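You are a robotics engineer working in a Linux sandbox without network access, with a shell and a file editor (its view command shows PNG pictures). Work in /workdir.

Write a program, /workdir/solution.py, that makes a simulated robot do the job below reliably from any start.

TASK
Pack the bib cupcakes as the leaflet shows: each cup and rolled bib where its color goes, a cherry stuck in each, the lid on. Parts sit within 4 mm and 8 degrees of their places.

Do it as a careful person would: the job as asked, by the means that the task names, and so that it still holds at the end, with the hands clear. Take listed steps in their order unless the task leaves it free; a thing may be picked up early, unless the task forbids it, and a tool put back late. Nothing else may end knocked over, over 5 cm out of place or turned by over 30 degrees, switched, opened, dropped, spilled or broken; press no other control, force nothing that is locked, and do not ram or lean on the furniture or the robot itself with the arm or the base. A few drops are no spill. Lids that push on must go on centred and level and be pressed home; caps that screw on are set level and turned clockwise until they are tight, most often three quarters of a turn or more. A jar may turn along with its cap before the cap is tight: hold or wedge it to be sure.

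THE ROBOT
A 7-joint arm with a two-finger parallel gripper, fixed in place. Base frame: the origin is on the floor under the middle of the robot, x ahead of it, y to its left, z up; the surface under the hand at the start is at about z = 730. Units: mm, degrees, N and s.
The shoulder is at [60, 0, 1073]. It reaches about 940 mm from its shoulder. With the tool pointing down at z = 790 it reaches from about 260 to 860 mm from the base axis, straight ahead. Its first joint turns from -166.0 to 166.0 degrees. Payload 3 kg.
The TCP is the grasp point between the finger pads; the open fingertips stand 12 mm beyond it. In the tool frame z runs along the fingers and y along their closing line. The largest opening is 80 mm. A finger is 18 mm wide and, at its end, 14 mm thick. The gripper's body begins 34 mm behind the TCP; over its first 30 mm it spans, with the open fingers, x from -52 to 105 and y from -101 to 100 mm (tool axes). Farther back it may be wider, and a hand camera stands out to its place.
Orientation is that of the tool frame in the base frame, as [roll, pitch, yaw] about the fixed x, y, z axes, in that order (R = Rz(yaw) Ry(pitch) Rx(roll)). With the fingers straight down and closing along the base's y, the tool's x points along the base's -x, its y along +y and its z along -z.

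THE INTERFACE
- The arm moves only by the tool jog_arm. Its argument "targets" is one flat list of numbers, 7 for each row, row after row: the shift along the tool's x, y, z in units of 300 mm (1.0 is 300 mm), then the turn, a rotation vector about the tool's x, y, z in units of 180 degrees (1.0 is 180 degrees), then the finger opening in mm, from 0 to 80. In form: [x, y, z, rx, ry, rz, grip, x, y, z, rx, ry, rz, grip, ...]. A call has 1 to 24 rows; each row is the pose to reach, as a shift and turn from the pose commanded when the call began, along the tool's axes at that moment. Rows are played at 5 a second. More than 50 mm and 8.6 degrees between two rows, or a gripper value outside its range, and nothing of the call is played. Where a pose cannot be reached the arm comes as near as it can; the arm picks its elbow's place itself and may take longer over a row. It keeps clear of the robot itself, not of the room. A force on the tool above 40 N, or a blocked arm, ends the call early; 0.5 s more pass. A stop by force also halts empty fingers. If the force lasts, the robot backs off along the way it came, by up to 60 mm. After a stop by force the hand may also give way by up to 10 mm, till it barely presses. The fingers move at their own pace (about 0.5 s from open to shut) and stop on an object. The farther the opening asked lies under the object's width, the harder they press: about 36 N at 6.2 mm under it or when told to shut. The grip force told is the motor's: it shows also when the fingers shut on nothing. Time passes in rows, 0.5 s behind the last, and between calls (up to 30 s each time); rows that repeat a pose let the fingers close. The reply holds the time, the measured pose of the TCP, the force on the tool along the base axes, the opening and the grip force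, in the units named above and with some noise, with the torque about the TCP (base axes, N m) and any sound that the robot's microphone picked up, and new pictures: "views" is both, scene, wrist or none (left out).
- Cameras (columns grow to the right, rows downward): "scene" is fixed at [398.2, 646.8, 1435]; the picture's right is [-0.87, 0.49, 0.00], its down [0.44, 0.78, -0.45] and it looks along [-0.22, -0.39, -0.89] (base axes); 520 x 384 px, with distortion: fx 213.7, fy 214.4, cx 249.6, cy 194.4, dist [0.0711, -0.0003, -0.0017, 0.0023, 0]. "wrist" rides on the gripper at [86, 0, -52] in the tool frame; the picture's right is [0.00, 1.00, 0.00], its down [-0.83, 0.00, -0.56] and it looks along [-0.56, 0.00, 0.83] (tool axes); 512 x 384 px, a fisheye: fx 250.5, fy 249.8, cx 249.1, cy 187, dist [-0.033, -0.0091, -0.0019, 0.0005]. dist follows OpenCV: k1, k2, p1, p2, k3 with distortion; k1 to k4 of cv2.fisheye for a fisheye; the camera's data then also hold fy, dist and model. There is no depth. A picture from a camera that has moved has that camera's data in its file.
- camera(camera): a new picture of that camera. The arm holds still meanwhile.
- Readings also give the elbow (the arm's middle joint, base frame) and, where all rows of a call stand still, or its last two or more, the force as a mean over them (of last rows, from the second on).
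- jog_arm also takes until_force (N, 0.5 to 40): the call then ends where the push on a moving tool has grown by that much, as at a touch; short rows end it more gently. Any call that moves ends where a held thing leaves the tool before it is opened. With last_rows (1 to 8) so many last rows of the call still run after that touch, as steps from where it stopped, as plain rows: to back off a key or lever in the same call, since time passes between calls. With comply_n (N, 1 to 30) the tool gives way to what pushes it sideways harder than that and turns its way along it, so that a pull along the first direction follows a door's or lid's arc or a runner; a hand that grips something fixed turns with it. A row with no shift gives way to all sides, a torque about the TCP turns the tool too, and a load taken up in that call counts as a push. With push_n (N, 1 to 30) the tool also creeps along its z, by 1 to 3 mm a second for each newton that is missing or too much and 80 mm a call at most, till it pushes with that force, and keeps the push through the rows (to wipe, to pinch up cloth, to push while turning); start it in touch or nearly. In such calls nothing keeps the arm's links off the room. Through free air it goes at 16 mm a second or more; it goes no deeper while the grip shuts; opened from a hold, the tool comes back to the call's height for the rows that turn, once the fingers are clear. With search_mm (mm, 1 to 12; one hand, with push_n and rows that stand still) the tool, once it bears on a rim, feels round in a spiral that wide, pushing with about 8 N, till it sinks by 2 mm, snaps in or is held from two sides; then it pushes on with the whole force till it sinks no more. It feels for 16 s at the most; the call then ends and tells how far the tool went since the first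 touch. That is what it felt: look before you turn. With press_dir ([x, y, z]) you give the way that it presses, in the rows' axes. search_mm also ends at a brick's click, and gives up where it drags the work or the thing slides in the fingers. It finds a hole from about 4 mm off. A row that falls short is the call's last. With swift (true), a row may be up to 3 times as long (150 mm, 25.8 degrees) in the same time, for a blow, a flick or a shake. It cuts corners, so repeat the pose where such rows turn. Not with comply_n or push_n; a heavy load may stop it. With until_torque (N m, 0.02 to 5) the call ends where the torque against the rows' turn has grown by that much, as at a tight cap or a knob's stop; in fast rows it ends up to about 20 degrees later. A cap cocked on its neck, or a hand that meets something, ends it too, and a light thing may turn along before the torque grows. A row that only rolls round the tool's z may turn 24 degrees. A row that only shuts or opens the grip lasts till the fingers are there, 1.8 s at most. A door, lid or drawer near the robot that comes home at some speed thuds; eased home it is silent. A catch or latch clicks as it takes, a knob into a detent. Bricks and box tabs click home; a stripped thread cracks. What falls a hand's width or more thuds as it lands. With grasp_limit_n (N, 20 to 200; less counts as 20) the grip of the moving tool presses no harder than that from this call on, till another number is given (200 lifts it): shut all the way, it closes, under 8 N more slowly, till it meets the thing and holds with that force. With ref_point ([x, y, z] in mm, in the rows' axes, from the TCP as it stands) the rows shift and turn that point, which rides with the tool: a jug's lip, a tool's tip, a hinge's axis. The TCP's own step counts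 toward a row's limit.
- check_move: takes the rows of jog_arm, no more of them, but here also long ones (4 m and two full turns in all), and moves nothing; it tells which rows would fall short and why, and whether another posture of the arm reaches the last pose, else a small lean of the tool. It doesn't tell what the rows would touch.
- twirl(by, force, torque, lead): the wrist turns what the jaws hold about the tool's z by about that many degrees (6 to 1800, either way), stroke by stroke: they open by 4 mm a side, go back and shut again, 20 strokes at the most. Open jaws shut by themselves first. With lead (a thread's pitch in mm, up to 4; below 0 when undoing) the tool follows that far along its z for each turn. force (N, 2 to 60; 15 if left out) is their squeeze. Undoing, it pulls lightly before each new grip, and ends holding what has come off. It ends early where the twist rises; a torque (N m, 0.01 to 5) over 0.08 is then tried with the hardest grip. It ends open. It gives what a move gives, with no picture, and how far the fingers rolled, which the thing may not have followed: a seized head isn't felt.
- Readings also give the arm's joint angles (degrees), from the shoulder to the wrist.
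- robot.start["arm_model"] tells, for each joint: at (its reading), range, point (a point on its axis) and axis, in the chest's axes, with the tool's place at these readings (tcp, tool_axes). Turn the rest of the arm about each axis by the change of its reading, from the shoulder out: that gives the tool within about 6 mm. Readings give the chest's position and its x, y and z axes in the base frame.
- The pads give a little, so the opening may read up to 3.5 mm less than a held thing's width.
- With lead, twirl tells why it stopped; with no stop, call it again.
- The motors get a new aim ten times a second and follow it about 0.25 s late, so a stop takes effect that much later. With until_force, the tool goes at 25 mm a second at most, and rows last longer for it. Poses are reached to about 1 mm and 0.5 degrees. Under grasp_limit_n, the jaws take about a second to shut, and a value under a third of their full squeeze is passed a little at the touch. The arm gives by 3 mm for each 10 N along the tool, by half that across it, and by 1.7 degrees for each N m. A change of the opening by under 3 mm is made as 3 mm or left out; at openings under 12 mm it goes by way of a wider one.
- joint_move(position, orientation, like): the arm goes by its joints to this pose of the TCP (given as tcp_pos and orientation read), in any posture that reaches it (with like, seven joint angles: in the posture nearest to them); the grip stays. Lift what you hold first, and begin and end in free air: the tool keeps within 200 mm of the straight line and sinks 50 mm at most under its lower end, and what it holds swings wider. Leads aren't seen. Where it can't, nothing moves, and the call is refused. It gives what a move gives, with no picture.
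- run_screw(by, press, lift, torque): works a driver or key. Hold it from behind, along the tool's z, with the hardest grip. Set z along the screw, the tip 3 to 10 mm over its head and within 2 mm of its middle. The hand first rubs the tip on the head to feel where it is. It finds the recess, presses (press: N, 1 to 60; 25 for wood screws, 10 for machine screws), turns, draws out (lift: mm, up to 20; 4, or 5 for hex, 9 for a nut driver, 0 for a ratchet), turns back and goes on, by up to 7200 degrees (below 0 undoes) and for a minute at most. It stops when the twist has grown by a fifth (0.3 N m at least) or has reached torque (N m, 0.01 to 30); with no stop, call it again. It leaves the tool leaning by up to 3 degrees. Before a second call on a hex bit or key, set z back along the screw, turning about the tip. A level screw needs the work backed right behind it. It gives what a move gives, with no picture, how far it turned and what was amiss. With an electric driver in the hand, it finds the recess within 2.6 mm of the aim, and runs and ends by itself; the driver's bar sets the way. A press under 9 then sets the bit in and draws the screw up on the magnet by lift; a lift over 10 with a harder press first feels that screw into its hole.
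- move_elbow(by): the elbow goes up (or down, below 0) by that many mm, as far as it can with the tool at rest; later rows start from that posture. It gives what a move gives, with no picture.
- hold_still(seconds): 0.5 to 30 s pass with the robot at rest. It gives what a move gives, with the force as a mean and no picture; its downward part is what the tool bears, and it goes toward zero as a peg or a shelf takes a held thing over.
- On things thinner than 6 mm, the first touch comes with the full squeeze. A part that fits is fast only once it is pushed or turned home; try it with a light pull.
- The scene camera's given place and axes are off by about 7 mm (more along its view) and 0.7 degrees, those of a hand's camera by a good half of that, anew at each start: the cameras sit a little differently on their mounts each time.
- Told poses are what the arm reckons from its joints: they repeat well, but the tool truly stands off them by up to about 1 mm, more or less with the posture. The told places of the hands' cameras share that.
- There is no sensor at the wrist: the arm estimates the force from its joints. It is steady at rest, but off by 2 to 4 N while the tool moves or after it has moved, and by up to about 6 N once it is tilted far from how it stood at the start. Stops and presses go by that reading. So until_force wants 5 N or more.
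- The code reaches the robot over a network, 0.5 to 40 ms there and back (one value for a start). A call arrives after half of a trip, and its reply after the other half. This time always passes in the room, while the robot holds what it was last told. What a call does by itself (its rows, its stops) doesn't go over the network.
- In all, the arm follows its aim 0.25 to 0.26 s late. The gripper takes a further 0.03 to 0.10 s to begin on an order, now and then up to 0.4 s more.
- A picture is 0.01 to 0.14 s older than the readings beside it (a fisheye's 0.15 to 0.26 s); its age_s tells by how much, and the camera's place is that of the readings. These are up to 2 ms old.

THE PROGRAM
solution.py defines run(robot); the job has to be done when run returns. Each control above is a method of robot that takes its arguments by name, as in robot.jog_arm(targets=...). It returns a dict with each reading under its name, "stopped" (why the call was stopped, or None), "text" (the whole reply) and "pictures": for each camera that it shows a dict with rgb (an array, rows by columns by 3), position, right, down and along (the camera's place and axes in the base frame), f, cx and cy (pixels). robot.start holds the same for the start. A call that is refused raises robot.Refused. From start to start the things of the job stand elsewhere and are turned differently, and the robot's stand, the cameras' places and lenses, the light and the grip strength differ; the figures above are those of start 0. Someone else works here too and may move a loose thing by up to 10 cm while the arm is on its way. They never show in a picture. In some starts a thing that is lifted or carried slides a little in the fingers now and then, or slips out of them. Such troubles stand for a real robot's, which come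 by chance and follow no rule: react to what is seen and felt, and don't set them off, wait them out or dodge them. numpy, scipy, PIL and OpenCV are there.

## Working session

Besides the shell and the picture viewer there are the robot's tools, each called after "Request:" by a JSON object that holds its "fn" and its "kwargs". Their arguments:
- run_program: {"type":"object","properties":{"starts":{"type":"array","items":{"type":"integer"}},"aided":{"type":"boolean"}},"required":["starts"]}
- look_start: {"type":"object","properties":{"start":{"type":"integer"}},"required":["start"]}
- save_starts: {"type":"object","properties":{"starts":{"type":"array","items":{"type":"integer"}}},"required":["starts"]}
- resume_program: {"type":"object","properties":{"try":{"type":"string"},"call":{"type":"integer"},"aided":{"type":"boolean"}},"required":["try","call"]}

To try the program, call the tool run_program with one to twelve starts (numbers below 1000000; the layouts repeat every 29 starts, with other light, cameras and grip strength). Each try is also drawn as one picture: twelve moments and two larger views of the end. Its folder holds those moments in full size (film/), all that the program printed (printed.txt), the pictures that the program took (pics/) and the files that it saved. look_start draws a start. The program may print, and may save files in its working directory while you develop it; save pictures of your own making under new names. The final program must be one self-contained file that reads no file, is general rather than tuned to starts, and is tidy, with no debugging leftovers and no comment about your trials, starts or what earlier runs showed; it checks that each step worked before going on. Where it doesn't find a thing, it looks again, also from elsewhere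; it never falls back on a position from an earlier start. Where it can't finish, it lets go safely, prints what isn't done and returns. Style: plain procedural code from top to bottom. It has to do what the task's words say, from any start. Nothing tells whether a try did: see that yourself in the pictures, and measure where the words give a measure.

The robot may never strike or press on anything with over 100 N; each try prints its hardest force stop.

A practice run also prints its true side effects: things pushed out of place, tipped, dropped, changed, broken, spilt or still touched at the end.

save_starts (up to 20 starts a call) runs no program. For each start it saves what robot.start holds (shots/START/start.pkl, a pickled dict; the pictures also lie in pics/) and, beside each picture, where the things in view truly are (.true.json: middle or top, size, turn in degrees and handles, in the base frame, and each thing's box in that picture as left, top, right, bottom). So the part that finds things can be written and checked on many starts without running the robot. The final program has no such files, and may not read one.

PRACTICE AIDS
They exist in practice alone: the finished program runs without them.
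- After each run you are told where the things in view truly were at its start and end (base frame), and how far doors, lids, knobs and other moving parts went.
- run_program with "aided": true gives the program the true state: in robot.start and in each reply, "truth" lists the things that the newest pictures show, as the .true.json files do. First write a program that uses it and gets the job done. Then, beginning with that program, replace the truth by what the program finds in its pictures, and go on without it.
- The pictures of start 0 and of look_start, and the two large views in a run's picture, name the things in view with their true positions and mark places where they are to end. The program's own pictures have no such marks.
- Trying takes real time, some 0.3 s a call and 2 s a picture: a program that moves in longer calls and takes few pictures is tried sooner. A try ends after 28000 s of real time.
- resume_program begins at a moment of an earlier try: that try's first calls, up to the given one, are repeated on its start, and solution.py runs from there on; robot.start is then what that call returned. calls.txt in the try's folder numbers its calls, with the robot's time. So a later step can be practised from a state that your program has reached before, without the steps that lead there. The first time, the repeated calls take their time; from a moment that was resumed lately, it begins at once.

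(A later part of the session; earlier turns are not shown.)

```bash
cd /workdir; cat src/d_find.py
```

```text
# ---------------------------------------------------------------- reading the pictures

def fan(angles, step):
    """Directions all round that stand off from straight down by these angles."""
    return np.array([way(heading) * np.sin(angle) - UP * np.cos(angle) for angle in np.radians(angles)
                     for heading in np.linspace(0, 360, int(360 * np.sin(angle) / step) + 1, endpoint=False)])


def heart_marks(box, view):
    """For each wall that the picture shows well, by its quarter turns from the front: how clear a heart is on it."""
    marks, eye = {}, lens_of(view)[0]
    for quarter in range(4):
        wall = dict(box, R=box["R"] @ rz(90 * quarter))
        strip = world(wall, grid(range(-70, 71, 2), [-84.5], [8, 11, 14]))
        middle = world(wall, [0, -84.5, 11])
        if size(np.diff(project(view, np.array([middle - UP * 11, middle + UP * 11])), axis=0))[0] > 9 \
                and local(wall, eye)[1] < -110 and in_sight(view, strip, box).mean() > 0.95:
            warm = sample(shade(view, "warm"), project(view, strip)).reshape(-1, 3).mean(1)
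            marks[quarter] = np.convolve(warm[30:41], np.ones(4) / 4, "valid").max() - np.median(warm)
    return marks


def legs_mark(insert, views):
    """Above 0 if the insert's folded legs, and so its tab, run along its x axis; below 0 if across."""
    total = weights = 1e-9
    for view, quarter in itertools.product(views, range(4)):
        side = dict(insert, R=insert["R"] @ rz(90 * quarter))
        points = world(side, grid(range(-50, 51, 5), [-77.2], [8]))
        seen = in_sight(view, points, insert) & (local(side, lens_of(view)[0])[1] < -77)
        high = size(project(view, points + UP * 10) - project(view, points))
        weight = seen * np.maximum(high - 1.2, 0)
        total += (-1) ** quarter * weight @ (2 * sample(shade(view, "yellow"), project(view, points)) - 1)
        weights += weight.sum()
    return total / weights


def showing(thing, views):
    """The share of a cup, bib or cherry that shows its colour where it is thought to be; None if it is out of sight."""
    spread = grid([-1, 0, 1], [-1, 0, 1], [0])
    points = world(thing, {"cup": spread * 12 + UP * 36, "bib": spread * 10 + UP * 48, "cherry": spread * 3}[thing["kind"]])
    values = np.concatenate([sample(shade(view, thing["colour"]), project(view, points))[in_sight(view, points, thing)]
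                             for view in views])
    return values.mean() if len(values) > 4 else None


def aim_stick(cherry, views, directions):
    """Turn a cherry so that its stick points in that one of the directions where the pictures show it best."""
    marks, run = 0, np.r_[12:34, 36:42]
    for view in views:
        points = cherry["p"] + run[:, None, None] * directions
        side = 4.5 * unit(np.cross(directions, lens_of(view)[0] - cherry["p"]))
        on, left, right = (sample(shade(view, "wood"), project(view, points + s * side)) for s in (0, 1, -1))
        contrast = (on - (left + right) / 2) * sample(view["open"], project(view, points))
        marks += np.where(run < STICK, 1 / 22, -1 / 12) @ contrast
    cherry["R"] = align(-UP, directions[marks.argmax()])
    return marks.max() / len(views)


def floor_at(p):
    """Height of the surface that a loose thing at this place rests on."""
    return TRAY_FLOOR if (abs(local(S["tray"], p)[:2]) < [130, 185]).all() else TABLE


def refit(thing, views, reach=8.0):
    """Fit a thing that rests where it is thought to, within what its support allows."""
    spread = {"tray": [5, 5, 0.01, 0.01, 0.01, 3], "insert": [9, 9, 1, 1, 1, 5], "lid": [9, 9, 0.2, 0.2, 0.2, 5],
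              "cherry": [5, 5, 0.01, 0.01, 0.01, 3]}.get(thing["kind"], [9, 9, 0.01, 0.01, 0.01, 5])
    thing["share"] = fit(thing, views, spread, reach)
    return thing["share"]


def posed(thing, middle, heading, angle):
    """A copy of a round thing with its middle at a place and its axis leaning by an angle towards a heading."""
    R = rz(heading) @ turn([0, angle, 0])
    return dict(thing, R=R, p=middle - R[:, 2] * MIDDLE[thing["kind"]])


def rested(thing):
    """A copy of a round thing, raised or lowered until it touches the tray or the table."""
    angle = np.radians(lean(thing))
    height = max(r * np.sin(angle) - z * np.cos(angle) for r, z in PROFILES[thing["kind"]])
    return dict(thing, p=np.r_[thing["p"][:2], floor_at(middle_of(thing)) + height])


def find_loose(kind, colour, count, views, middle, extent):
    """The cups or bibs of a colour that the pictures show standing or lying outside the box."""
    found = []
    for thing in search(make(kind, np.r_[middle[:2], TRAY_FLOOR], colour=colour), views, extent, count=count + 3, apart=40):
        if thing["score"] > 0.4 and min(abs(local(S[key], thing["p"])[:2]).max() for key in ("box", "lid")) > 100:
            upright = [rested(dict(thing, p=thing["p"] + shift)) for shift in (0, *(9 * way(a) for a in (0, 120, 240)))]
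            best = max(upright, key=lambda each: refit(each, views, 12))
            if best["share"] < 0.7 and len(found) < count:
                lying = [rested(posed(thing, middle_of(thing), heading, 81)) for heading in range(0, 360, 30)]
                best = max([best] + lying, key=lambda each: refit(each, views, 12) - 0.12 * (lean(each) > 45))
            if best["share"] > 0.35 and all(size(middle_of(best) - middle_of(other)) > 35 for other in found):
                found.append(best)
    return sorted(found, key=lambda thing: -thing["score"] - thing["share"])[:count]


def blocks():
    """Where the balls of the cherries are when they stand straight in their blocks."""
    return world(S["tray"], [[x, y, 39.5] for x, y in HOLDERS])


def find_cherries(count, views, middle, extent):
    """The cherries that stand in their blocks or lie about, from pictures that were taken from different places."""
    found, views = [], [dict(view, open=view["open"].copy()) for view in views]
    for view in views:
        cover(view, world(S["box"], grid([-80, 80], [-80, 80], [BOX_TOP, 80])), 0)
    for place in blocks():
        cherry = search(make("cherry", place, colour="red"), views, 5)[0]
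        shares = [showing(cherry, [view]) for view in views]
        if cherry["score"] > 0.5 and all(share is None or share > 0.5 for share in shares):
            found.append(cherry)
    for cherry in found:
        for view in views:
            cover(view, world(cherry, corners("cherry")[:24] * 0.8), 1)
    lying = search(make("cherry", np.r_[middle[:2], TRAY_FLOOR + BALL - 2], colour="red"), views, extent, count=12, apart=14)
    for cherry in lying:
        if cherry["score"] > 0.4 and all(distance(S[key], cherry["p"]) > 12 for key in ("box", "lid", "leaflet")):
            cherry["p"][2] = floor_at(cherry["p"]) + BALL
            if refit(cherry, views, 5) > 0.15:
                aim_stick(cherry, views, fan([78], 4))
                found.append(cherry)
    return found[:count]


# ---------------------------------------------------------------- looking round

def overlook(p, height, ahead=0.27, turns=(0, 35, -35, 70)):
    """Poses from which the camera sees a place well, the best first."""
    poses = [aimed(p, bearing(p) + angle, tilt) for angle in turns for tilt in (0, -10, 10, -20, 20, 30)]
    return [shifted(pose, axes(pose) @ [ahead * height, 0, -height]) for pose in poses]


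def hides(pose, p):
    """Whether something stands between a place and the camera, with the tool at a pose."""
    points, eye = p + grid([-4, 4], [-4, 4], [0]), world(tool_at(pose), CAMERA)
    return any(hidden(thing, points, eye, 0.0).any() for thing in S["things"]
               if thing["kind"] not in ("lid", "leaflet") and distance(thing, p) > 0)


def visit(poses):
    """A picture from the first of these poses that the arm gets to, as a list: empty if it gets to none."""
    if not travel(poses):
        return []
    square_up()
    view = look()
    if S["load"] is not None and S["load"]["kind"] != "lid":
        cover(view, shell(outside(view["tool"], S["load"])))
    return [view]


def keep(thing):
    """Enter the only thing of its kind."""
    S["things"] = [other for other in S["things"] if other["kind"] != thing["kind"]] + [thing]
    S[thing["kind"]] = thing


def forget(thing):
    S["things"] = [other for other in S["things"] if other is not thing]


def glance(angle):
    return visit([aimed(way(angle) * 450 + UP * 1060, angle)])


def find_large(kind, views):
    """The best match for the tray, insert, lid or leaflet round the box."""
    box = S["box"]["p"]
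    if kind == "leaflet":
        model = make(kind, box + way(bearing(box)) * 220, turn([58, 0, 0]))
        return search(model, views, 220, bearing(box) - 90 + np.arange(-45, 46, 3))[0]
    if kind == "tray":
        return search(make(kind, box), views, 500, range(0, 360, 4))[0]
    return search(make(kind, box + UP * 5), views, 560, range(0, 90, 4))[0]


def survey():
    """Look over the table from high up until the box and what stands round it are found."""
    start = bearing(S["pose"])
    angles, views, boxes, wanted = [], [], [], [start]
    while wanted and len(angles) < 10:
        angles.append(wanted[0])
        views += glance(wanted[0])
        balance(views)
        boxes += search(make("box", way(wanted[0]) * 650 + UP * TABLE), views[-1:], 520, range(0, 90, 5))
        box = max(boxes, key=lambda thing: thing["score"])
        wanted = [bearing(box["p"]) + angle for angle in (0, -27, 27) if box["score"] > 0.7]
        wanted += [start + angle for angle in (45, -45) if box["score"] < 0.85]
        wanted = [angle for angle in wanted if min(abs(angle - np.array(angles))) > 10]
    keep(search(make("box", box["p"]), views, 60, range(0, 90, 2))[0])
    for kind, least in ("tray", 1.0), ("insert", 0.5), ("lid", 0.45), ("leaflet", 0.85):
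        thing = find_large(kind, views)
        for angle in -50, 50:
            if thing["score"] < least:
                views += glance(bearing(box["p"]) + angle)
                thing = find_large(kind, views)
        if thing["score"] < least and kind != "leaflet":
            raise Trouble("the %s was not found" % kind)
        keep(thing)
    outline = np.vstack([shell(S[kind]) for kind in ("box", "tray", "insert", "lid")] + [S["leaflet"]["p"], UP])
    S["area"] = cv2.convexHull(outline[:, :2].astype(np.float32))
    return views


def calibrate(far):
    """Measure how the hand's camera sits on its mount, from pictures of the insert from all round."""
    insert, near = S["insert"], []
    for angle, tilt in (-90, -25), (0, 0), (90, 0):
        heading = bearing(insert["p"]) + angle
        near += visit([aimed(insert["p"] + UP * up + way(heading) * tilt / 2.5, heading + more, tilt)
                       for more in (0, -20, 20) for up in (115, 140, 165)])
    fit(insert, far + near, [20, 20, 10, 3, 3, 10], 12, lens=True)
    fit(insert, far + near, [20, 20, 10, 3, 3, 10], 4, lens=True, pads=True)
    if len(near) < 2 or min(fit(dict(insert), [view], [0.01] * 6, 1.2) for view in near) < 0.7:
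        S["lens"] = np.zeros(6)
        raise Trouble("the pictures of the insert do not agree")
    S["calibrated"] = True
    if legs_mark(insert, far + near) < 0:
        insert["R"] = insert["R"] @ rz(90)
    for kind, turns in ("box", range(-6, 7)), ("tray", range(-6, 7)), ("lid", range(-6, 7)), ("leaflet", range(-6, 7, 2)):
        keep(search(S[kind], far, 25, turns)[0])
    refit(S["lid"], far + near, 6)


def move_box(box):
    """Enter the box's new place; what is packed goes with it."""
    for thing in S["things"]:
        if thing.get("packed"):
            thing.update(outside(box, inside(S["box"], thing)))
    S["box"].update(box)


def track_box(views, reach=6.0, least=0.4):
    """Measure the box again where it was. Returns whether it is there."""
    box = dict(S["box"])
    found = bool(views) and refit(box, views, reach) > least
    if found:
        move_box(box)
    return found


def follow_up(thing, views):
    """Measure a thing again that may have shifted a little. Returns whether the pictures show it well enough."""
    again = dict(thing)
    found = bool(views) and fit(again, views, [2, 2, 0.01, 0.01, 0.01, 1], 3.5) > 0.6
    if found:
        thing.update(again)
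    return found


def find_box():
    """Look for the box round its last place, from more and more sides."""
    old, views = dict(S["box"]), []
    for aside, least in (0, 0.6), (170, 0.55), (-170, 0.45):
        views += visit(overlook(old["p"] + way(bearing(old["p"]) + 90) * aside, 280))
        move_box(search(old, views, 160, range(-44, 45, 2))[0] if views else old)
        if S["box"]["score"] > 0.6 and track_box(views, 8, least):
            return
    move_box(old)
    raise Trouble("the box was not found")


def find_front():
    """Look at the walls of the box until the heart shows, and turn the box's frame to that wall."""
    box, plain = S["box"], []
    for quarter in sorted(range(4), key=lambda q: abs(wrap(yaw(box) + 90 * q + 60 - bearing(box["p"])))):
        heading = yaw(box) + 90 * quarter + 90
        views = visit([aimed(box["p"] + UP * 120 - way(heading) * back, heading, tilt)
                       for back, tilt in ((70, 0), (70, -12), (55, -12), (55, -25), (30, -25))])
        if views and not track_box(views, 10):
            find_box()
            raise Trouble("the box has moved")
        mark = heart_marks(box, views[0]).get(quarter) if views else None
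        if mark is not None and mark > 0.12:
            break
        if mark is not None and mark < 0.05:
            plain.append(quarter)
    else:
        if len(plain) != 3:
            raise Trouble("the heart on the box was not found")
        quarter = 6 - sum(plain)
    box["R"] = box["R"] @ rz(90 * quarter)
    S["front"] = True


def find_flat(kind):
    """Look for the insert or the lid round its last place, where it may lie askew on something."""
    old, views = S[kind], []
    place = np.r_[old["p"][:2], TABLE]
    for aside in 0, 150, -150:
        views += visit(overlook(place + way(bearing(place) + 90) * aside, 270))
        if len(views) > 1:
            starts = [search(make(kind, place + UP * z), views, 220, range(0, 90, 3))[0] for z in (5, 22, 40)]
            thing, level = dict(max(starts, key=lambda start: start["score"])), starts[0]
            for reach in 14, 6:
                thing["share"] = fit(thing, views, [10, 10, 10, 8, 8, 5], reach)
            if refit(level, views) > thing["share"] - 0.1:
                thing = level
            if thing["score"] > 0.35 and thing["share"] > 0.55:
                if kind == "insert" and legs_mark(thing, views) < 0:
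                    thing["R"] = thing["R"] @ rz(90)
                keep(thing)
                return thing
    raise Trouble("the %s was not found" % kind)


def sort_of(thing):
    return thing["kind"], thing["colour"]


def lose(thing):
    """Count a thing as loose, and as one that has to be looked for near its place."""
    thing["packed"], S["lost"][sort_of(thing)] = None, thing


def missing(sort):
    """How many things of a kind and colour are not packed yet."""
    return sum(task[:2] == sort for task in open_tasks())


def track_tray(views):
    """Measure the tray again near its last place. Returns whether it is there."""
    tray = search(S["tray"], views, 130, range(-30, 31, 2))[0] if views else {"score": 0}
    found = tray["score"] > 1 and refit(tray, views) > 0.3
    if found:
        keep(tray)
    return found


def read_tray(sort):
    """Look over the tray afresh and enter what is on it. Returns the loose things of one kind and colour."""
    views, found = [], []
    for angle, ahead, height in (0, 0.27, 225), (70, 0.1, 215), (-45, 0.27, 260), (140, 0.2, 300):
        views += visit(overlook(S["tray"]["p"] + UP * 5, height, ahead, [angle, angle * 0.7 + 15]))
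        if len(views) < (2 if sort[0] == "cherry" else 1):
            continue
        track_tray(views)
        S["things"] = [thing for thing in S["things"] if thing["kind"] not in ROUND or thing.get("packed")]
        middle, complete = S["tray"]["p"], True
        for other in [("bib", bib) for _, _, bib in PLAN] + [("cup", "brown"), ("cup", "white")]:
            found = find_loose(*other, missing(other), views, middle, 290) if missing(other) else []
            complete &= len(found) == missing(other) and all(lean(thing) < 45 for thing in found)
            S["things"] += found
        if sort[0] == "cherry":
            S["things"] += find_cherries(missing(sort), views, middle, 290)
        else:
            S["things"] += [make("cherry", place, colour="red") for place in blocks()]
        found = [thing for thing in S["things"] if sort_of(thing) == sort and not thing.get("packed")]
        if found and (complete or len(views) > 1):
            break
    return found


def views_round(p, height, ahead=0.0):
    """Pictures of a place from two sides."""
    def picture(turns):
        return visit(sorted(overlook(p, height, ahead, turns), key=lambda pose: hides(pose, p)))

    S["opening"] = 80.0
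    views = picture([np.clip(S["pose"][3] - bearing(p), -40, 130), 45, 0, 100, -50, 150])
    first = S["pose"][3] - bearing(p)
    side = 1 if first < 45 else -1
    return views + picture([first + side * angle for angle in (100, 70, -70, 45, -100, -45)])


def clashes(thing):
    """Whether a cup or bib, placed so, would reach into the table, the walls of the box or the plate of the insert."""
    points = world(thing, [way(angle) * r + UP * z for r, z in PROFILES[thing["kind"]] for angle in range(0, 360, 20)])
    off_holes = size(abs(local(S["insert"], points)[:, :2]) - 40.5) > 30
    return (distance(S["insert"], points)[off_holes] < -3).any() or distance(S["box"], points).min() < -2.5 \
        or points[:, 2].min() < TABLE - 5


def examine(thing):
    """Find a round thing's place and attitude afresh from two sides, whatever it rests on. Returns the pictures."""
    middle, kind = middle_of(thing), thing["kind"]
    views = views_round(middle, 75 if kind == "cherry" else 110)
    if len(views) < 2:
        raise Trouble("no way to look at the %s" % name(thing))
    if kind == "cherry":
        best = max((search(dict(thing, p=middle + UP * z, R=np.eye(3)), views, 20)[0] for z in range(-12, 13, 3)),
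                   key=lambda each: each["score"])
        fit(best, views, [4, 4, 4, 0.01, 0.01, 0.01], 4)
        best["mark"] = aim_stick(best, views, fan(range(36, 111, 4), 4))
        if best["mark"] < 0.6:
            best["R"] = np.eye(3)
    else:
        same = dict(thing)
        starts = [posed(thing, middle, heading, angle) for angle, step in ((0, 360), (40, 60), (81, 30), (112, 45))
                  for heading in range(0, 360, step)]
        for start, reach in itertools.product(starts, (12, 4)):
            start["share"] = fit(start, views, [8, 8, 8, 12, 12, 12], reach, make("frame", middle_of(start)))
        refit(same, views)
        for start in starts + [same]:
            start["share"] *= not clashes(start)
        best = max(starts + [same], key=lambda start: start["share"] + 0.12 * (start is same))
    if best["score"] < 0.7 if kind == "cherry" else best["share"] < 0.5:
        raise Trouble("the %s is not where it was" % name(thing))
    thing.update(best)
    return views


def spots_near(sort, place):
    """Where two pictures of a place seem to show a round thing: on the table, on the tray or in the box."""
    views = views_round(place, 240, 0.2)
    for view, thing in itertools.product(views, S["things"]):
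        if sort_of(thing) == sort:
            cover(view, shell(thing), 1)
    low, step, high = (6, 8, 72) if sort[0] == "cherry" else (-2, 12, 50)
    areas = [(place + UP * low, 240)]
    if size(S["box"]["p"] - place) < 260:
        areas += [(np.r_[S["box"]["p"][:2], TRAY_FLOOR + z], 85) for z in range(low + step, high, step)]
    spots = [spot for middle, extent in areas if views
             for spot in search(make(sort[0], middle, colour=sort[1]), views, extent, count=4)
             if spot["score"] > 0.35 and min(distance(S[key], middle_of(spot)) for key in ("box", "lid", "leaflet")) > 3]
    spots.sort(key=lambda spot: -spot["score"])
    return [spot for i, spot in enumerate(spots) if all(size(spot["p"] - other["p"]) > 35 for other in spots[:i])]


def find_near(sort, place):
    """Look for a round thing near a place. Returns None if it is not there."""
    for thing in spots_near(sort, np.r_[place[:2], TRAY_FLOOR])[:3]:
        S["things"].append(thing)
        try:
            examine(thing)
            lose(thing)
            return thing
        except Trouble:
            forget(thing)
    return None


def find_fallen(sort, place):
    """Look for a round thing near a place, and then farther and farther from it."""
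    others = [way(bearing(S["box"]["p"]) + angle) * reach + UP * place[2]
              for reach, angles in ((430, (-80, -40, 0, 40, 80)), (760, (-65, -39, -13, 13, 39, 65))) for angle in angles]
    others = [p for p in others if over_work(p) and size(p - place) > 120]
    for middle in [place] + sorted(others, key=lambda p: size(p - place)):
        thing = find_near(sort, middle)
        if thing is not None:
            return thing
    raise Trouble("no %s was found" % name(make(sort[0], place, colour=sort[1])))


def measure_stick(cherry):
    """Find which way the stick of a lying cherry points, from both of its sides."""
    planes = []
    for angles in (90, 60, 120), (-90, -60, -120), (0,), (180,):
        headings = [bearing(cherry["R"][:, 2]) + angle - bearing(cherry["p"]) for angle in angles]
        poses = [pose for pose in overlook(cherry["p"], 70, 0, headings) if not hides(pose, cherry["p"])]
        for view in visit(poses) if len(planes) < 2 else []:
            cherry["p"] = search(dict(cherry, R=np.eye(3)), [view], 12)[0]["p"]
            refit(cherry, [view], 3)
            if aim_stick(cherry, [view], fan([78], 4)) < 0.2 or fit(cherry, [view], [5, 5, 0.01, 3, 3, 3], 2) < 0.5:
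                raise Trouble("the cherry is not where it was")
            planes.append(unit(np.cross(lens_of(view)[0] - cherry["p"], cherry["R"][:, 2])))
    if len(planes) == 2 and size(np.cross(*planes)) > 0.3:
        axis = unit(np.cross(*planes))
        cherry["R"] = align(UP, axis * np.sign(axis @ cherry["R"][:, 2]))
    if 70 < lean(cherry) < 85 and abs(rested(cherry)["p"][2] - cherry["p"][2]) < 3:
        cherry.update(rested(posed(cherry, cherry["p"], bearing(cherry["R"][:, 2]), 78)))
```

```bash
cd /workdir; sed -n 1,340p src/e_job.py
```

```text
# ---------------------------------------------------------------- taking and setting down

# For each kind: tilts of the hand and openings to take it with, grip force, widths that show it is held, how far it
# may sit off along and about the tool's axes, opening that lets it go, how far over its seat it is looked at, how far
# it may be left to sink by itself, and the step between the turns in which it may sit.
HANDLING = {
    "insert": {"tilts": [0, -10, -20, 10], "openings": [34], "force": 30, "widths": (0.3, 4.5),
               "play": (3, 0.5, 3, 1, 4, 1), "release": 20, "hover": 42, "drop": 0, "step": 180},
    "cup": {"tilts": [0, -8, -16, 8, 16], "openings": [20, 15], "force": 24, "widths": (0.6, 8),
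            "play": (1, 0.5, 2, 1, 3, 0.5), "release": 13, "hover": 42, "drop": 2, "step": 15},
    "bib": {"tilts": [0, -8, -16, 8, 16], "openings": [68, 58], "force": 24, "widths": (38, 50),
            "play": (1, 0.3, 2, 0.5, 3, 0.01), "release": 55, "hover": 44, "drop": 7, "step": 15},
    "cherry": {"tilts": [0, -15, 15, -30, 27, 38], "openings": [34, 26, 23], "force": 20, "widths": (13, 19),
               "play": (0.7, 0.5, 1.5, 3, 3, 3), "release": 28, "hover": 38, "drop": 7, "step": 15},
    "lid": {"tilts": [0, 8, 14, 20, 25, 30, -10], "openings": [40], "force": 200, "widths": (14, 20),
            "play": (2, 0.5, 2, 1, 3, 1), "release": 34, "hover": 82, "drop": 0, "step": 90},
}
# Tilts of the hand for a thing that lies on its side: to set it upright, and only to lay it elsewhere.
RIGHTING = {"cup": [-48, -43, -53], "bib": [-41, -46, -36], "cherry": [-39, -45, -33, -51]}
SHIFTING = {"cup": [-26, -34, 24], "bib": [0, -12, 12, -24], "cherry": [0, -12, 12, -24, 24, -33]}
BACK = 62.0             # how far before a grip the hand stops to look
LIFT = 85.0


def lying(thing):
    return lean(thing) > 45


def in_block(thing):
    return thing["kind"] == "cherry" and not lying(thing) and size(blocks() - thing["p"]).min() < 8


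def perched(thing):
    """Whether a round thing rests on something else than the tray or the table."""
    return thing["p"][2] > rested(thing)["p"][2] + 6


def grips(thing, tilts):
    """Poses in which the hand can take a thing, each with a cost."""
    kind, options = thing["kind"], []
    if kind == "cherry" and lying(thing):
        for tilt, angle, back, aside, rise in itertools.product(tilts, (0, -12, 12, -24, 24, -44, 44), (0, 180), (0, -4, 4),
                                                                (1.6, 3.5, 5.5) if perched(thing) else (1.6,)):
            astride = tilt > 0 if back else tilt < 0        # the fingertips then stand on both sides of the stick
            if (not astride or abs(angle) < 30) and (abs(tilt) < 35 or not (back or aside)) and (abs(tilt) < 15 or rise < 4):
                heading = bearing(thing["R"][:, 2]) + angle + back
                low = TIPS * np.cos(np.radians(tilt)) + 9 * abs(np.sin(np.radians(tilt)))
                pose = aimed(thing["p"] + UP * (low + rise - BALL) + way(heading) * aside, heading, tilt)
                options.append((abs(tilt - tilts[0]) / 8 + abs(angle) / 12 + abs(aside) / 3 + rise / 2, pose))
        return options
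    turns = [(abs(tilt) / 10, heading, tilt) for tilt in tilts for heading in range(0, 360, HANDLING[kind]["step"])]
    heights, shorts = {"insert": (PLATE + 19, PLATE + 27), "bib": (45, 49.5), "cherry": (2,), "lid": (99.8,)}.get(kind), (0,)
    if kind in ROUND and lying(thing):
        thing = posed(thing, middle_of(thing), bearing(thing["R"][:, 2]), lean(thing))
        turns = [(number / 2 + abs(spin) / 6, heading + spin, tilt + sign * lean(thing)) for number, tilt in enumerate(tilts)
                 for heading, sign in ((0, 1), (180, -1)) for spin in (0, -11, 11)
                 if abs(tilt + sign * lean(thing)) < (60 if kind == "cup" else 120)]
        heights, shorts = (45, 49.5, 38), (0, 6)
    for cost, heading, tilt in turns:
        R = thing["R"] @ axes([0, 0, 0, heading, tilt, 0])
        if kind == "cup":
            for side in -1, 1:
                wall = world(thing, UP * 37.5 + side * 26 * way(heading + 90) - way(heading) * tilt / 10)
                options.append((cost, pose_of(wall, turn(-9.5 * side * thing["R"] @ way(heading)) @ R)))
        else:
            options += [(cost + 4 * (number > 0) + short / 8, pose_of(world(thing, UP * height) - short * R[:, 2], R))
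                        for number, height in enumerate(heights) for short in shorts]
    return options


def in_hand(thing, pose):
    """A thing in the frame of the tool; a round one is turned about its axis to face as the tool does."""
    load = inside(tool_at(pose), thing)
    if load["kind"] in ROUND:
        load["R"] = align(-UP, load["R"][:, 2]) @ FLIP
    return load


def seat_pose(load, goal):
    R = goal["R"] @ load["R"].T
    return pose_of(goal["p"] - R @ load["p"], R)


def tightness(room):
    return 0.3 * max(0, 10 - room)


def plan_drop(load, goals, start, joints, ease, least):
    """The number of the best of the goals that the arm can bring its load to; None if there is none."""
    how, options = HANDLING[load["kind"]], []
    for number, goal in enumerate(goals):
        seat = seat_pose(load, goal)
        room = clearance([shifted(seat, UP * how["drop"])], how["release"])
        if room > least:
            options.append((tightness(room) * 3 + abs(seat[3] - start[3]) / 200, number, seat))
    for _, number, seat in sorted(options, key=lambda option: option[0]):
        hover = shifted(seat, UP * how["hover"])
        if within_reach([hover, seat], ease) and route(start, joints, hover, how["widths"][1], load, ease, [seat]):
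            return number
    return None


def before(grip, back=BACK):
    return shifted(grip, -back * axes(grip)[:, 2])


def apart(one, two):
    """How unlike two poses are, in mm and degrees together."""
    return size(one[:3] - two[:3]) + abs(one - two)[3:].max()


def plan_grip(thing, tilts, goals, eases=EASE, least=1.0):
    """The best grip and opening from which the thing can be brought to one of the goals; None if there is none."""
    how, options = HANDLING[thing["kind"]], []
    for cost, grip in grips(thing, tilts):
        shut = clearance([grip], np.mean(how["widths"]), skip=thing)
        cost += abs(grip[3] - S["pose"][3]) / 100 + min(apart(before(grip), S["pose"]), 20) / 5
        cost += sum(max(0, 9 - apart(grip, blocked) / 4) for blocked in S["blocked"])
        for number, opening in enumerate(how["openings"]) if shut > least else []:
            room = clearance([before(grip, back) for back in (0, 4, 8, 13, 20, 30, 45, BACK)], opening, skip=thing)
            if room > least:
                options.append((cost + number + tightness(min(room, shut)) + 4 * (room < 2.5), grip, opening))
            if room > 7:
                break
    for ease in eases:
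        for _, grip, opening in sorted(options, key=lambda option: option[0]):
            lifted = shifted(grip, UP * LIFT)
            if within_reach([before(grip), grip, lifted], ease):
                found = route(S["pose"], S["joints"], before(grip), opening, None, ease, [grip, lifted])
                forget(thing)
                load = in_hand(thing, grip)
                works = found and (not goals or plan_drop(load, goals, lifted, found[1], ease, 2) is not None)
                S["things"].append(thing)
                if works:
                    return grip, opening
    return None


def check_near(thing, view):
    """Measure a thing again from close by, and make sure that its neighbours are where they were."""
    if thing["kind"] == "cherry":
        thing["p"] = search(dict(thing, R=np.eye(3)), [view], 12)[0]["p"]
    share = refit(thing, [view], 8)
    if share < 0.4 or (thing["kind"] in ROUND and share + (showing(thing, [view]) or 0) < 0.95):
        raise Trouble("the %s is not where it was" % name(thing))
    if thing["kind"] == "cherry" and follow_up(S["tray"], [view]) and in_block(thing):
        across = view["tool"]["R"][:, 1]        # gripped beside its hole, the stick would bind
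        off = blocks()[size(blocks() - thing["p"]).argmin()] - thing["p"]
        thing["p"] = thing["p"] + across * np.clip(off @ across, -1.5, 1.5)
    for other in S["things"]:
        if other["kind"] in ("cup", "bib") and not other.get("packed") and size(other["p"] - thing["p"]) < 170:
            seen = showing(other, [view])
            if seen is not None and seen < 0.25:
                raise Trouble("the %s has moved" % name(other))


def lifts_tray(cherry):
    """Draw a gripped cherry a little way out of its block, and see whether the block comes along."""
    first = look()
    pixels = project(first, cherry["p"] + grid(range(-24, 25, 2), range(-24, 25, 2), [-26]))
    play([shifted(S["pose"], UP * 10)], 2.5)
    one, two = (sample((shade(view, "wood") + shade(view, "brown")) * first["open"], pixels) for view in (first, look()))
    return np.minimum(one, two).sum() > 0.8 * np.maximum(one, two).sum()


def take(thing, tilts, goals):
    """Go to a thing, look at it once more, grip it and lift it."""
    how, looked = HANDLING[thing["kind"]], None
    for _ in range(5):
        found = plan_grip(thing, tilts, goals)
        if found is None:
            raise Trouble("no way to take the %s" % name(thing))
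        grip, S["opening"] = found
        if looked is not None and apart(before(grip), looked) < 10:
            break
        if not travel([before(grip)], [grip]):
            raise Trouble("no way to the %s" % name(thing))
        looked = S["pose"]
        check_near(thing, look())
    else:
        raise Trouble("the %s does not stay in its place" % name(thing))
    move([before(grip)])
    if not feel_to(grip, 6 if thing["kind"] == "lid" else 2.5):
        S["blocked"].append(grip)
        play([before(grip)])
        raise Trouble("the hand met something on its way to the %s" % name(thing))
    set_grip(0, grasp_limit_n=how["force"])
    if not how["widths"][0] < S["width"] < how["widths"][1]:
        S["blocked"].append(grip)
        set_grip(found[1])
        play([before(grip)])
        raise Trouble("the grip on the %s failed" % name(thing))
    load = in_hand(thing, S["pose"])
    centred = [0, 1] if thing["kind"] == "cup" else [1]
    load["p"][centred] = in_hand(thing, grip)["p"][centred]
    if in_block(thing) and lifts_tray(thing):
        play([grip], 2)
        set_grip(found[1])
        play([before(grip)])
        raise Trouble("the cherry binds in its block")
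    forget(thing)
    S["load"], S["taken"], S["blocked"] = load, grip, []
    play([shifted(S["pose"], UP * 16)], 4)
    check_grip()
    move([shifted(grip, UP * LIFT)])


def holding():
    low, high = HANDLING[S["load"]["kind"]]["widths"]
    return low < S["width"] < high and S["squeeze"] > 10


def check_grip():
    if not holding():
        raise Trouble("the %s has slipped out of the hand" % name(S["load"]))


def measure_load(jammed=False):
    """Look how the load sits in the hand. Returns the picture, for what it shows beside the load.

    One picture tells little about depth, so a round thing keeps its depth unless it has plainly slid or turned.
    """
    check_grip()
    view, load, kind = look(), S["load"], S["load"]["kind"]
    tool, spread = view["tool"], np.array(HANDLING[kind]["play"])
    best = outside(tool, load)
    least = fit(best, [view], spread * ([0.005, 1, 1, 1, 0.005, 1] if kind in ROUND else 1), 4, tool) + 0.18
    if least < 0.5 or (kind == "cherry" and (jammed or size(local(tool, best["p"]) - load["p"]) > 1.7)):
        best, least = outside(tool, load), 0.35
    for angle, x, z in itertools.product((0, -12, 12), (0, -4, 4), (0, 5)):
        if least > (0.85 if kind == "cherry" else 0.75):
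            break
        held = outside(tool, outside(make("slide", [x, 0, z], turn([0, angle, 0])), load))
        if kind == "cherry":
            fit(held, [view], spread * [1, 1, 1, 0.005, 0.005, 0.005], 6, tool)
            aim_stick(held, [view], fan(range(0, 13 + abs(angle), 2), 2) @ held["R"].T)
        share = fit(held, [view], spread, 4, tool)
        if share > least:
            best, least = held, share + 0.12
    S["load"] = in_hand(best, S["pose"])
    if kind != "lid":
        cover(view, shell(best))
    return view


def lower(seat, kind):
    """Lower the load to its seat, feeling for what is in the way. Returns whether it got there."""
    how = HANDLING[kind]
    move([shifted(seat, UP * how["hover"])])
    for _ in range(how["drop"]):
        if min(clearance([seat], opening) for opening in (S["width"], how["release"])) < 1.2:
            seat = shifted(seat, UP)
    beyond = {"insert": 3, "lid": 3, "cup": -1.3}.get(kind, 0)
    play([shifted(seat, -UP * beyond)], max(2, how["hover"] / 21), until_force=6)
    if S["pose"][2] < seat[2] + 3:
        return True
    check_grip()
    move([shifted(S["pose"], UP * 10)])
    return False


def check_box(kind, view):
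    """Measure the box again past the load. Returns whether it is where it was."""
    if kind != "lid":
        return track_box([view], 5)
    box = dict(S["box"])        # what shows through the lid is too vague to go by
    if refit(box, [view], 5) < 0.3 or size(box["p"] - S["box"]["p"]) > 5:
        raise Trouble("the box is not where it was")
    return True


def bring(task):
    """Carry the load over its place, look again at both and lower it until it sits."""
    kind, number, jams = task[0], None, 0
    for _ in range(5 if kind == "lid" else 8):
        check_grip()
        for ease in EASE:
            number = plan_drop(S["load"], goals_of(task), S["pose"], S["joints"], ease, 0.5) if number is None else number
        if number is None:
            raise Trouble("no way to set the %s down" % name(S["load"]))
        planned = seat_pose(S["load"], goals_of(task)[number])
        if not travel([shifted(planned, UP * HANDLING[kind]["hover"])], [planned]):
            raise Trouble("no way to carry the %s" % name(S["load"]))
        view = measure_load(jams > 0)
        if not check_box(kind, view) and (kind != "insert" or jams):
            find_box()
            number = None
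            continue
        if kind == "cup":
            follow_up(S["insert"], [view])
        seat = seat_pose(S["load"], goals_of(task)[number])
        if size(seat[:3] - planned[:3]) < 6:
            aside = way(seat[3] + (0, 0, 0, 180, 90, -90)[jams % 6]) * (jams > 1) * (2.2 if kind == "cherry" else 1.4)
            if lower(shifted(seat, aside), kind):
                return
            jams += 1
    raise Trouble("the %s does not go into its place" % name(S["load"]))


def let_go(place, task=None):
    """Open the fingers and draw the hand up. Returns the thing, which is entered at a place as packed or loose."""
    thing, S["load"] = dict(S["load"], p=place["p"], R=place["R"], packed=task), None
    S["things"].append(thing)
    if thing["kind"] not in ROUND:
        keep(thing)
    set_grip(max(HANDLING[thing["kind"]]["release"], S["width"] + 9))
    play([before(S["pose"], 14) if lying(thing) else shifted(S["pose"], UP * 16)], 4)
    move([shifted(S["pose"], UP * 35)])
    return thing


def set_down(seat):
    """Lower the load from above a pose until it rests, and let it go."""
    feel_to(shifted(seat, -UP))
    return let_go(outside(tool_at(S["pose"]), S["load"]))


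def put_back():
    """Set the load down where it was taken; if there is no way there, where it is."""
    seat = S["taken"]
    if not travel([shifted(seat, UP * up) for up in (40, 70)], [seat]):
        seat = shifted(S["pose"], UP * (TABLE - shell(outside(tool_at(S["pose"]), S["load"]))[:, 2].min()))
    lose(set_down(seat))


# ---------------------------------------------------------------- things that lie on their side

def room_at(points, skip):
    return np.min([distance(thing, points) for thing in S["things"] if thing is not skip], 0)


def righting_room(thing):
    """The room that the hand has to take a lying thing so as to set it upright."""
    _, grip = min(grips(thing, RIGHTING[thing["kind"]][:1]), key=lambda option: option[0])
    return clearance([grip], HANDLING[thing["kind"]]["openings"][0])


def lay_out(thing):
```

```bash
cd /workdir; sed -n 340,680p src/e_job.py
```

```text
def lay_out(thing):
    """Lay a thing on a free part of the tray, with its foot towards the robot. Returns it as it lies there."""
    take(thing, SHIFTING[thing["kind"]], None)
    load, held, options = S["load"], outside(tool_at(S["pose"]), S["load"]), []
    spots = world(S["tray"], grid(range(-80, 81, 20), range(-140, 81, 20), [5 + BALL]))
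    costs = abs(size(spots[:, :2]) - 620) - 8 * np.minimum(room_at(spots, None), 80)
    for number, angle in itertools.product(costs.argsort()[:30], (20, 45, -5, 70)):
        place = dict(held, R=rz(bearing(spots[number]) + angle - bearing(held["R"][:, 2])) @ held["R"])
        place = rested(dict(place, p=spots[number] - place["R"][:, 2] * MIDDLE[thing["kind"]]))
        options.append((costs[number] + abs(angle - 25) + 400 * (righting_room(place) < 5), place))
    for _, place in sorted(options, key=lambda option: option[0])[:40]:
        seat = seat_pose(load, place)
        if clearance([seat], HANDLING[thing["kind"]]["release"]) > 2 and travel([shifted(seat, UP * 40)], [seat]):
            return set_down(seat)
    raise Trouble("no place to lay the %s down" % name(thing))


def sweep(cherry):
    """With the shut fingers, push a cherry that lies against something out into the open."""
    ball, tip, options = cherry["p"], world(cherry, -UP * STICK), []
    least = min(BALL, room_at(ball, cherry)) - 0.7
    for heading, length in itertools.product(yaw(S["tray"]) + np.arange(0, 360, 15), (16, 24, 34, 44)):
        path = np.linspace(2, length, 12)[:, None] * way(heading)
        room = room_at(ball + path, cherry)
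        if room.min() > least:
            cost = length / 8 - min(room[-1], 34) + 6 * (room_at(tip + path, cherry).min() < 1)
            for angle, aside, outward in itertools.product(range(0, 360, 90), (0, -3, 3), (0, 14)):
                R = turn(outward * way(bearing(ball) - 90)) @ axes([0, 0, 0, heading + angle, 0, 0])
                half, low = (14.2 if angle % 180 else 9), 9 * abs(R[2, 0]) + 14.2 * abs(R[2, 1])
                tips = ball - way(heading) * (BALL + half + 3 + outward / 7) + way(heading + 90) * aside + UP * (low + 1.4)
                options.append((cost + half / 3 + abs(aside) + outward / 2, pose_of(tips - TIPS * R[:, 2], R),
                                way(heading) * (length + 3)))
    for _, start, push in sorted(options, key=lambda option: option[0]):
        end, over = shifted(start, push), shifted(start, UP * 50)
        if clearance(steps(start, [end], 4), 0, skip=cherry) > 1.2 and clearance(steps(over, [start], 5), 0) > 0.5:
            S["opening"] = 0.0
            if travel([over], [start, end]):
                if feel_to(start, 1.5):
                    feel_to(end)
                play([shifted(S["pose"], UP * 12 - unit(push) * 3)], 4)
                move([shifted(S["pose"], UP * 40)])
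                cherry["p"] = ball + push
                return cherry
    raise Trouble("the cherry cannot be freed")


def make_ready(thing, task):
    """Measure a thing that lies on its side, and shift it until the hand can take it so as to set it upright."""
    kind = thing["kind"]
    for attempt in range(6):
        if attempt or kind != "cherry":
            examine(thing)
        if kind == "cherry" and lying(thing):
            measure_stick(thing)
        if not lying(thing) or plan_grip(thing, RIGHTING[kind], goals_of(task), EASE[:2 + attempt // 2], 3.0):
            return thing
        if kind == "cherry" and not perched(thing) and not plan_grip(thing, SHIFTING[kind], None, EASE, 3.0):
            thing = sweep(thing)
        else:
            thing = lay_out(thing)
    raise Trouble("no way to set the %s upright" % name(thing))


# ---------------------------------------------------------------- things that are too far out

def near_rim():
    """From the middle of the tray to the middle of its rim on the robot's side."""
    rims = np.array([[0, -183, 0], [0, 183, 0], [-128, 0, 0], [128, 0, 0]]) @ S["tray"]["R"].T
    return rims[size(S["tray"]["p"] + rims).argmin()]


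def slide_tray(shift):
    """Pinch the rim of the tray and slide it over the table."""
    tray, rim = S["tray"], near_rim()
    S["opening"] = 24.0
    for aside, side in itertools.product((0, -35, 35, -70, 70), (90, -90)):
        grip = aimed(tray["p"] + rim + way(bearing(rim) + 90) * aside + UP * (7.5 + TIPS), bearing(rim) + side)
        end = shifted(grip, shift)
        if clearance(steps(before(grip), [grip], 8), 24, skip=tray) > 3 and travel([before(grip)], [grip, end]):
            if feel_to(grip, 1.5):
                set_grip(0, grasp_limit_n=30)
                if 0.5 < S["width"] < 9:
                    play([end], 5, until_force=15)
                    tray["p"] = tray["p"] + (S["pose"] - grip)[:3] * [1, 1, 0]
                set_grip(24)
            move([before(S["pose"])])
            return
    raise Trouble("no way to take hold of the tray")


def draw_near(thing):
    """Draw the tray towards the robot if a thing on it is too far out for the hand. Returns whether it was drawn."""
    tray, length = S["tray"], min(size(thing["p"][:2]) - 830, 110)
    if length < 30 or floor_at(thing["p"]) == TABLE or (S["home"] is not None and size(S["home"] - tray["p"]) > 25):
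        return False
    tilts, least = (SHIFTING[thing["kind"]], 3.0) if lying(thing) else (HANDLING[thing["kind"]]["tilts"], 1.0)
    if S["failures"][sort_of(thing)] < 2 and (length < 55 or plan_grip(thing, tilts, None, EASE, least)):
        return False
    for part, angle in itertools.product((1, 0.6), (0, -15, 15, -30, 30)):
        shift = way(bearing(near_rim()) + angle) * length * part
        if all(distance(S[key], shell(tray) + shift * share).min() > 4 for key in ("box", "lid") for share in (0.3, 0.6, 1)):
            S["home"] = tray["p"] if S["home"] is None else S["home"]
            slide_tray(shift)
            return True
    return False


def return_tray():
    """Slide the tray back to where it was drawn from."""
    for angle in 0, 50, -40, 90:
        S["opening"] = 80.0
        if track_tray(visit(overlook(S["tray"]["p"] + UP * 5, 225, 0.27, [angle, angle + 20]))):
            if size(S["home"] - S["tray"]["p"]) < 15:
                return
            slide_tray(S["home"] - S["tray"]["p"])
    raise Trouble("the tray is not back in its place")


# ---------------------------------------------------------------- the steps of the leaflet

def packed():
    return {thing["packed"]: thing for thing in S["things"] if thing.get("packed")}


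def open_tasks():
    return [task for task in TASKS if task not in packed()]


def next_task():
    """Among things of one kind the order is free: one that has failed twice waits for the others."""
    tasks = open_tasks()
    return min((task for task in tasks if task[0] == tasks[0][0]), key=lambda task: S["failures"][task[:2]] // 2)


def enter(thing, task):
    """Count a thing as packed."""
    thing["packed"], S["failures"][task[:2]] = task, 0
    S["lost"].pop(task[:2], None)


def under(task):
    """The packed thing that takes a cup, bib or cherry."""
    kind = {"cup": "insert", "bib": "cup", "cherry": "bib"}[task[0]]
    return next(thing for done, thing in packed().items() if done[0] == kind and done[2] in (task[2], (0, 0)))


def goals_of(task):
    """The place of a thing in the box, in each of the turns in which it may sit there."""
    kind, box = task[0], S["box"]
    if kind == "cherry":
        p = world(under(task), UP * 55.5) + UP * 11.2
    elif kind in ROUND:
        holes = world(S["insert"], grid([-40.5, 40.5], [-40.5, 40.5], [0]))
        p = holes[size(holes - world(box, [*task[2], 0])).argmin()]
        p[2] = TABLE + BOX_FLOOR + (3 if kind == "bib" else 0)
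    else:
        p = world(box, UP * (BOX_FLOOR if kind == "insert" else BOX_SHOULDER))
    return [make("goal", p, rz(yaw(box) + angle)) for angle in range(0, 360, HANDLING[kind]["step"])]


def sits(thing, task):
    """Whether a thing is in its place."""
    goal = dict(thing, **{key: goals_of(task)[0][key] for key in "pR"})
    off = middle_of(thing) - middle_of(goal)
    if thing["kind"] in ("cup", "cherry"):      # beside its hole, it would stand high or lean
        return size(off[:2]) < 5.7 and -5.5 < off[2] < 3.4 and lean(thing) < 9
    askew = 0 if thing["kind"] == "bib" else abs(wrap(yaw(thing) - yaw(goal), HANDLING[thing["kind"]]["step"]))
    return size(off) < 3.8 and max(lean(thing), askew) < 7.5


def inspect():
    """A picture of the box from above, which is measured again in it."""
    S["opening"] = 80.0
    box = S["box"]
    nearest = np.clip(S["pose"][3] - bearing(box["p"]), -30, 110)
    views = visit(overlook(box["p"] + UP * 60, 95, 0, [nearest, 45, 0]))
    if not track_box(views) and not S["lid"].get("packed"):
        find_box()
        views = visit(overlook(box["p"] + UP * 60, 95, 0))
    return views


def confirm(thing):
    """Make sure that a thing that was set down sits in its place; if not, it counts as loose again."""
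    task = thing["packed"]
    if thing["kind"] == "cherry" or refit(thing, inspect(), 4) < 0.35 or not sits(thing, task):
        lose(thing)
        if thing["kind"] in ROUND:
            track_box(examine(thing))
        else:
            thing = find_flat(thing["kind"])
        if not sits(thing, task):
            raise Trouble("the %s is not in its place" % name(thing))
    enter(thing, task)


def check_packed():
    """Make sure that the box is where it was, and the cherries that are packed."""
    views = inspect()
    for thing in packed().values():
        seen = showing(thing, views) if thing["kind"] == "cherry" else None
        if seen is not None and seen < 0.4:
            confirm(thing)


def choose(sort):
    """Find the thing that is to be packed next; after failures, another one."""
    kind, lost, failures = sort[0], S["lost"].get(sort), S["failures"][sort]
    if kind not in ROUND:
        thing = S[kind] if lost is None else find_flat(kind)
        if kind == "insert" or size((thing["p"] - S["box"]["p"])[:2]) > 150:
            check_packed()
        return thing
    if lost is not None and abs(local(S["box"], lost["p"])[:2]).max() < 80 and failures % 6 < 4:
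        forget(lost)
        thing = find_near(sort, lost["p"])
        if thing is not None:
            return thing
    found = read_tray(sort)
    if not found or failures % 6 == 5 or (lost is not None and len(found) < missing(sort)):
        return find_fallen(sort, S["lost"].pop(sort, S["tray"])["p"])
    if kind == "cherry":
        found.sort(key=lambda thing: (lying(thing), -room_at(thing["p"], thing)))
    else:
        found.sort(key=lambda thing: (not lying(thing), abs(size(thing["p"][:2]) - 620)))
    thing = found[failures // 2 % len(found)]
    if kind != "cherry" and not lying(thing) and failures and thing["share"] < 0.6:
        examine(thing)
    return thing


def pack(task):
    """One step of the leaflet: take a thing, set it in its place and check it."""
    kind = task[0]
    if S["load"] is None:
        thing = choose(task[:2])
        if sits(thing, task):
            enter(thing, task)
            return
        if kind in ROUND and draw_near(thing):
            raise Trouble("the %s was too far out" % name(thing))
        if kind in ROUND and lying(thing):
            thing = make_ready(thing, task)
        take(thing, RIGHTING[kind] if kind in ROUND and lying(thing) else HANDLING[kind]["tilts"], goals_of(task))
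        if kind in ("cherry", "lid"):
            measure_load()
    bring(task)
    if kind == "lid":
        play([shifted(S["pose"], -UP * 6)], 1, until_force=12)
    held = outside(tool_at(S["pose"]), S["load"])
    confirm(let_go(min(goals_of(task), key=lambda goal: abs(wrap(yaw(goal) - yaw(held)))), task))


def recover(task):
    """After a step that failed: see whether the load is still held, get the hand clear and look round again."""
    kind, failures = task[0], S["failures"][task[:2]]
    if S["load"] is not None:
        set_grip(0)
        if not holding():
            fallen, S["load"] = outside(tool_at(S["pose"]), S["load"]), None
            lose(fallen)
            if kind not in ROUND:
                keep(make(kind, np.r_[middle_of(fallen)[:2], TABLE + 20], rz(yaw(fallen))))
    elif kind not in ROUND and S["front"]:
        lose(S[kind])
    if S["pose"][2] < TABLE + 150:
        play([shifted(S["pose"], UP * (TABLE + 150 - S["pose"][2]))], 20)
    if S["load"] is not None and (failures % 2 == 0 or kind == "lid"):
        put_back()
    if S["load"] is None and kind in ROUND and failures % 2 == 0:
        follow_up(under(task), inspect())
    if S["load"] is None and S["front"] and failures % 3 == 0:
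        find_box()
        find_flat("lid")


def attempt(step, *details):
    """Carry out a step. Returns whether it worked."""
    try:
        step(*details)
        return True
    except (Trouble, S["robot"].Refused) as trouble:
        print("Trouble: %s." % trouble)
        return False


def work_on(task):
    if not S["calibrated"]:
        calibrate(survey())
    if not S["front"]:
        find_front()
    pack(task)


def last_look():
    """See whether the cherries are still in their places under the lid, whose haze makes them pink."""
    views = views_round(S["box"]["p"] + UP * 60, 110, 0.1)
    for task, thing in packed().items():
        seen = [showing(dict(thing, colour="rosy"), [view]) for view in views] if task[0] == "cherry" else []
        if max((share for share in seen if share is not None), default=1) < 0.6:
            thing["packed"] = None


def withdraw():
    S["opening"] = 80.0 if S["load"] is None else S["opening"]
    angle = bearing(S["pose"])
    if not travel([aimed(way(angle) * reach + UP * (TABLE + 260), angle + 30) for reach in (560, 480, 640)]):
        move([shifted(S["pose"], UP * 60)])


def run(robot):
    begin(robot)
    task = None
    while open_tasks():
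        task = next_task() if S["load"] is None else task
        if S["failures"][task[:2]] >= 12:
            break
        if not attempt(work_on, task):
            S["failures"][task[:2]] += 1
            attempt(recover, task)
    if S["load"] is not None:
        attempt(put_back)
    if S["load"] is None and S["home"] is not None:
        attempt(return_tray)
    if not open_tasks():
        attempt(last_look)
    attempt(withdraw)
    for kind, colour, place in open_tasks():
        print("Not done: the %s at %s in the box." % (name({"kind": kind, "colour": colour}), place))
    if not open_tasks():
        print("The box is packed.")
```

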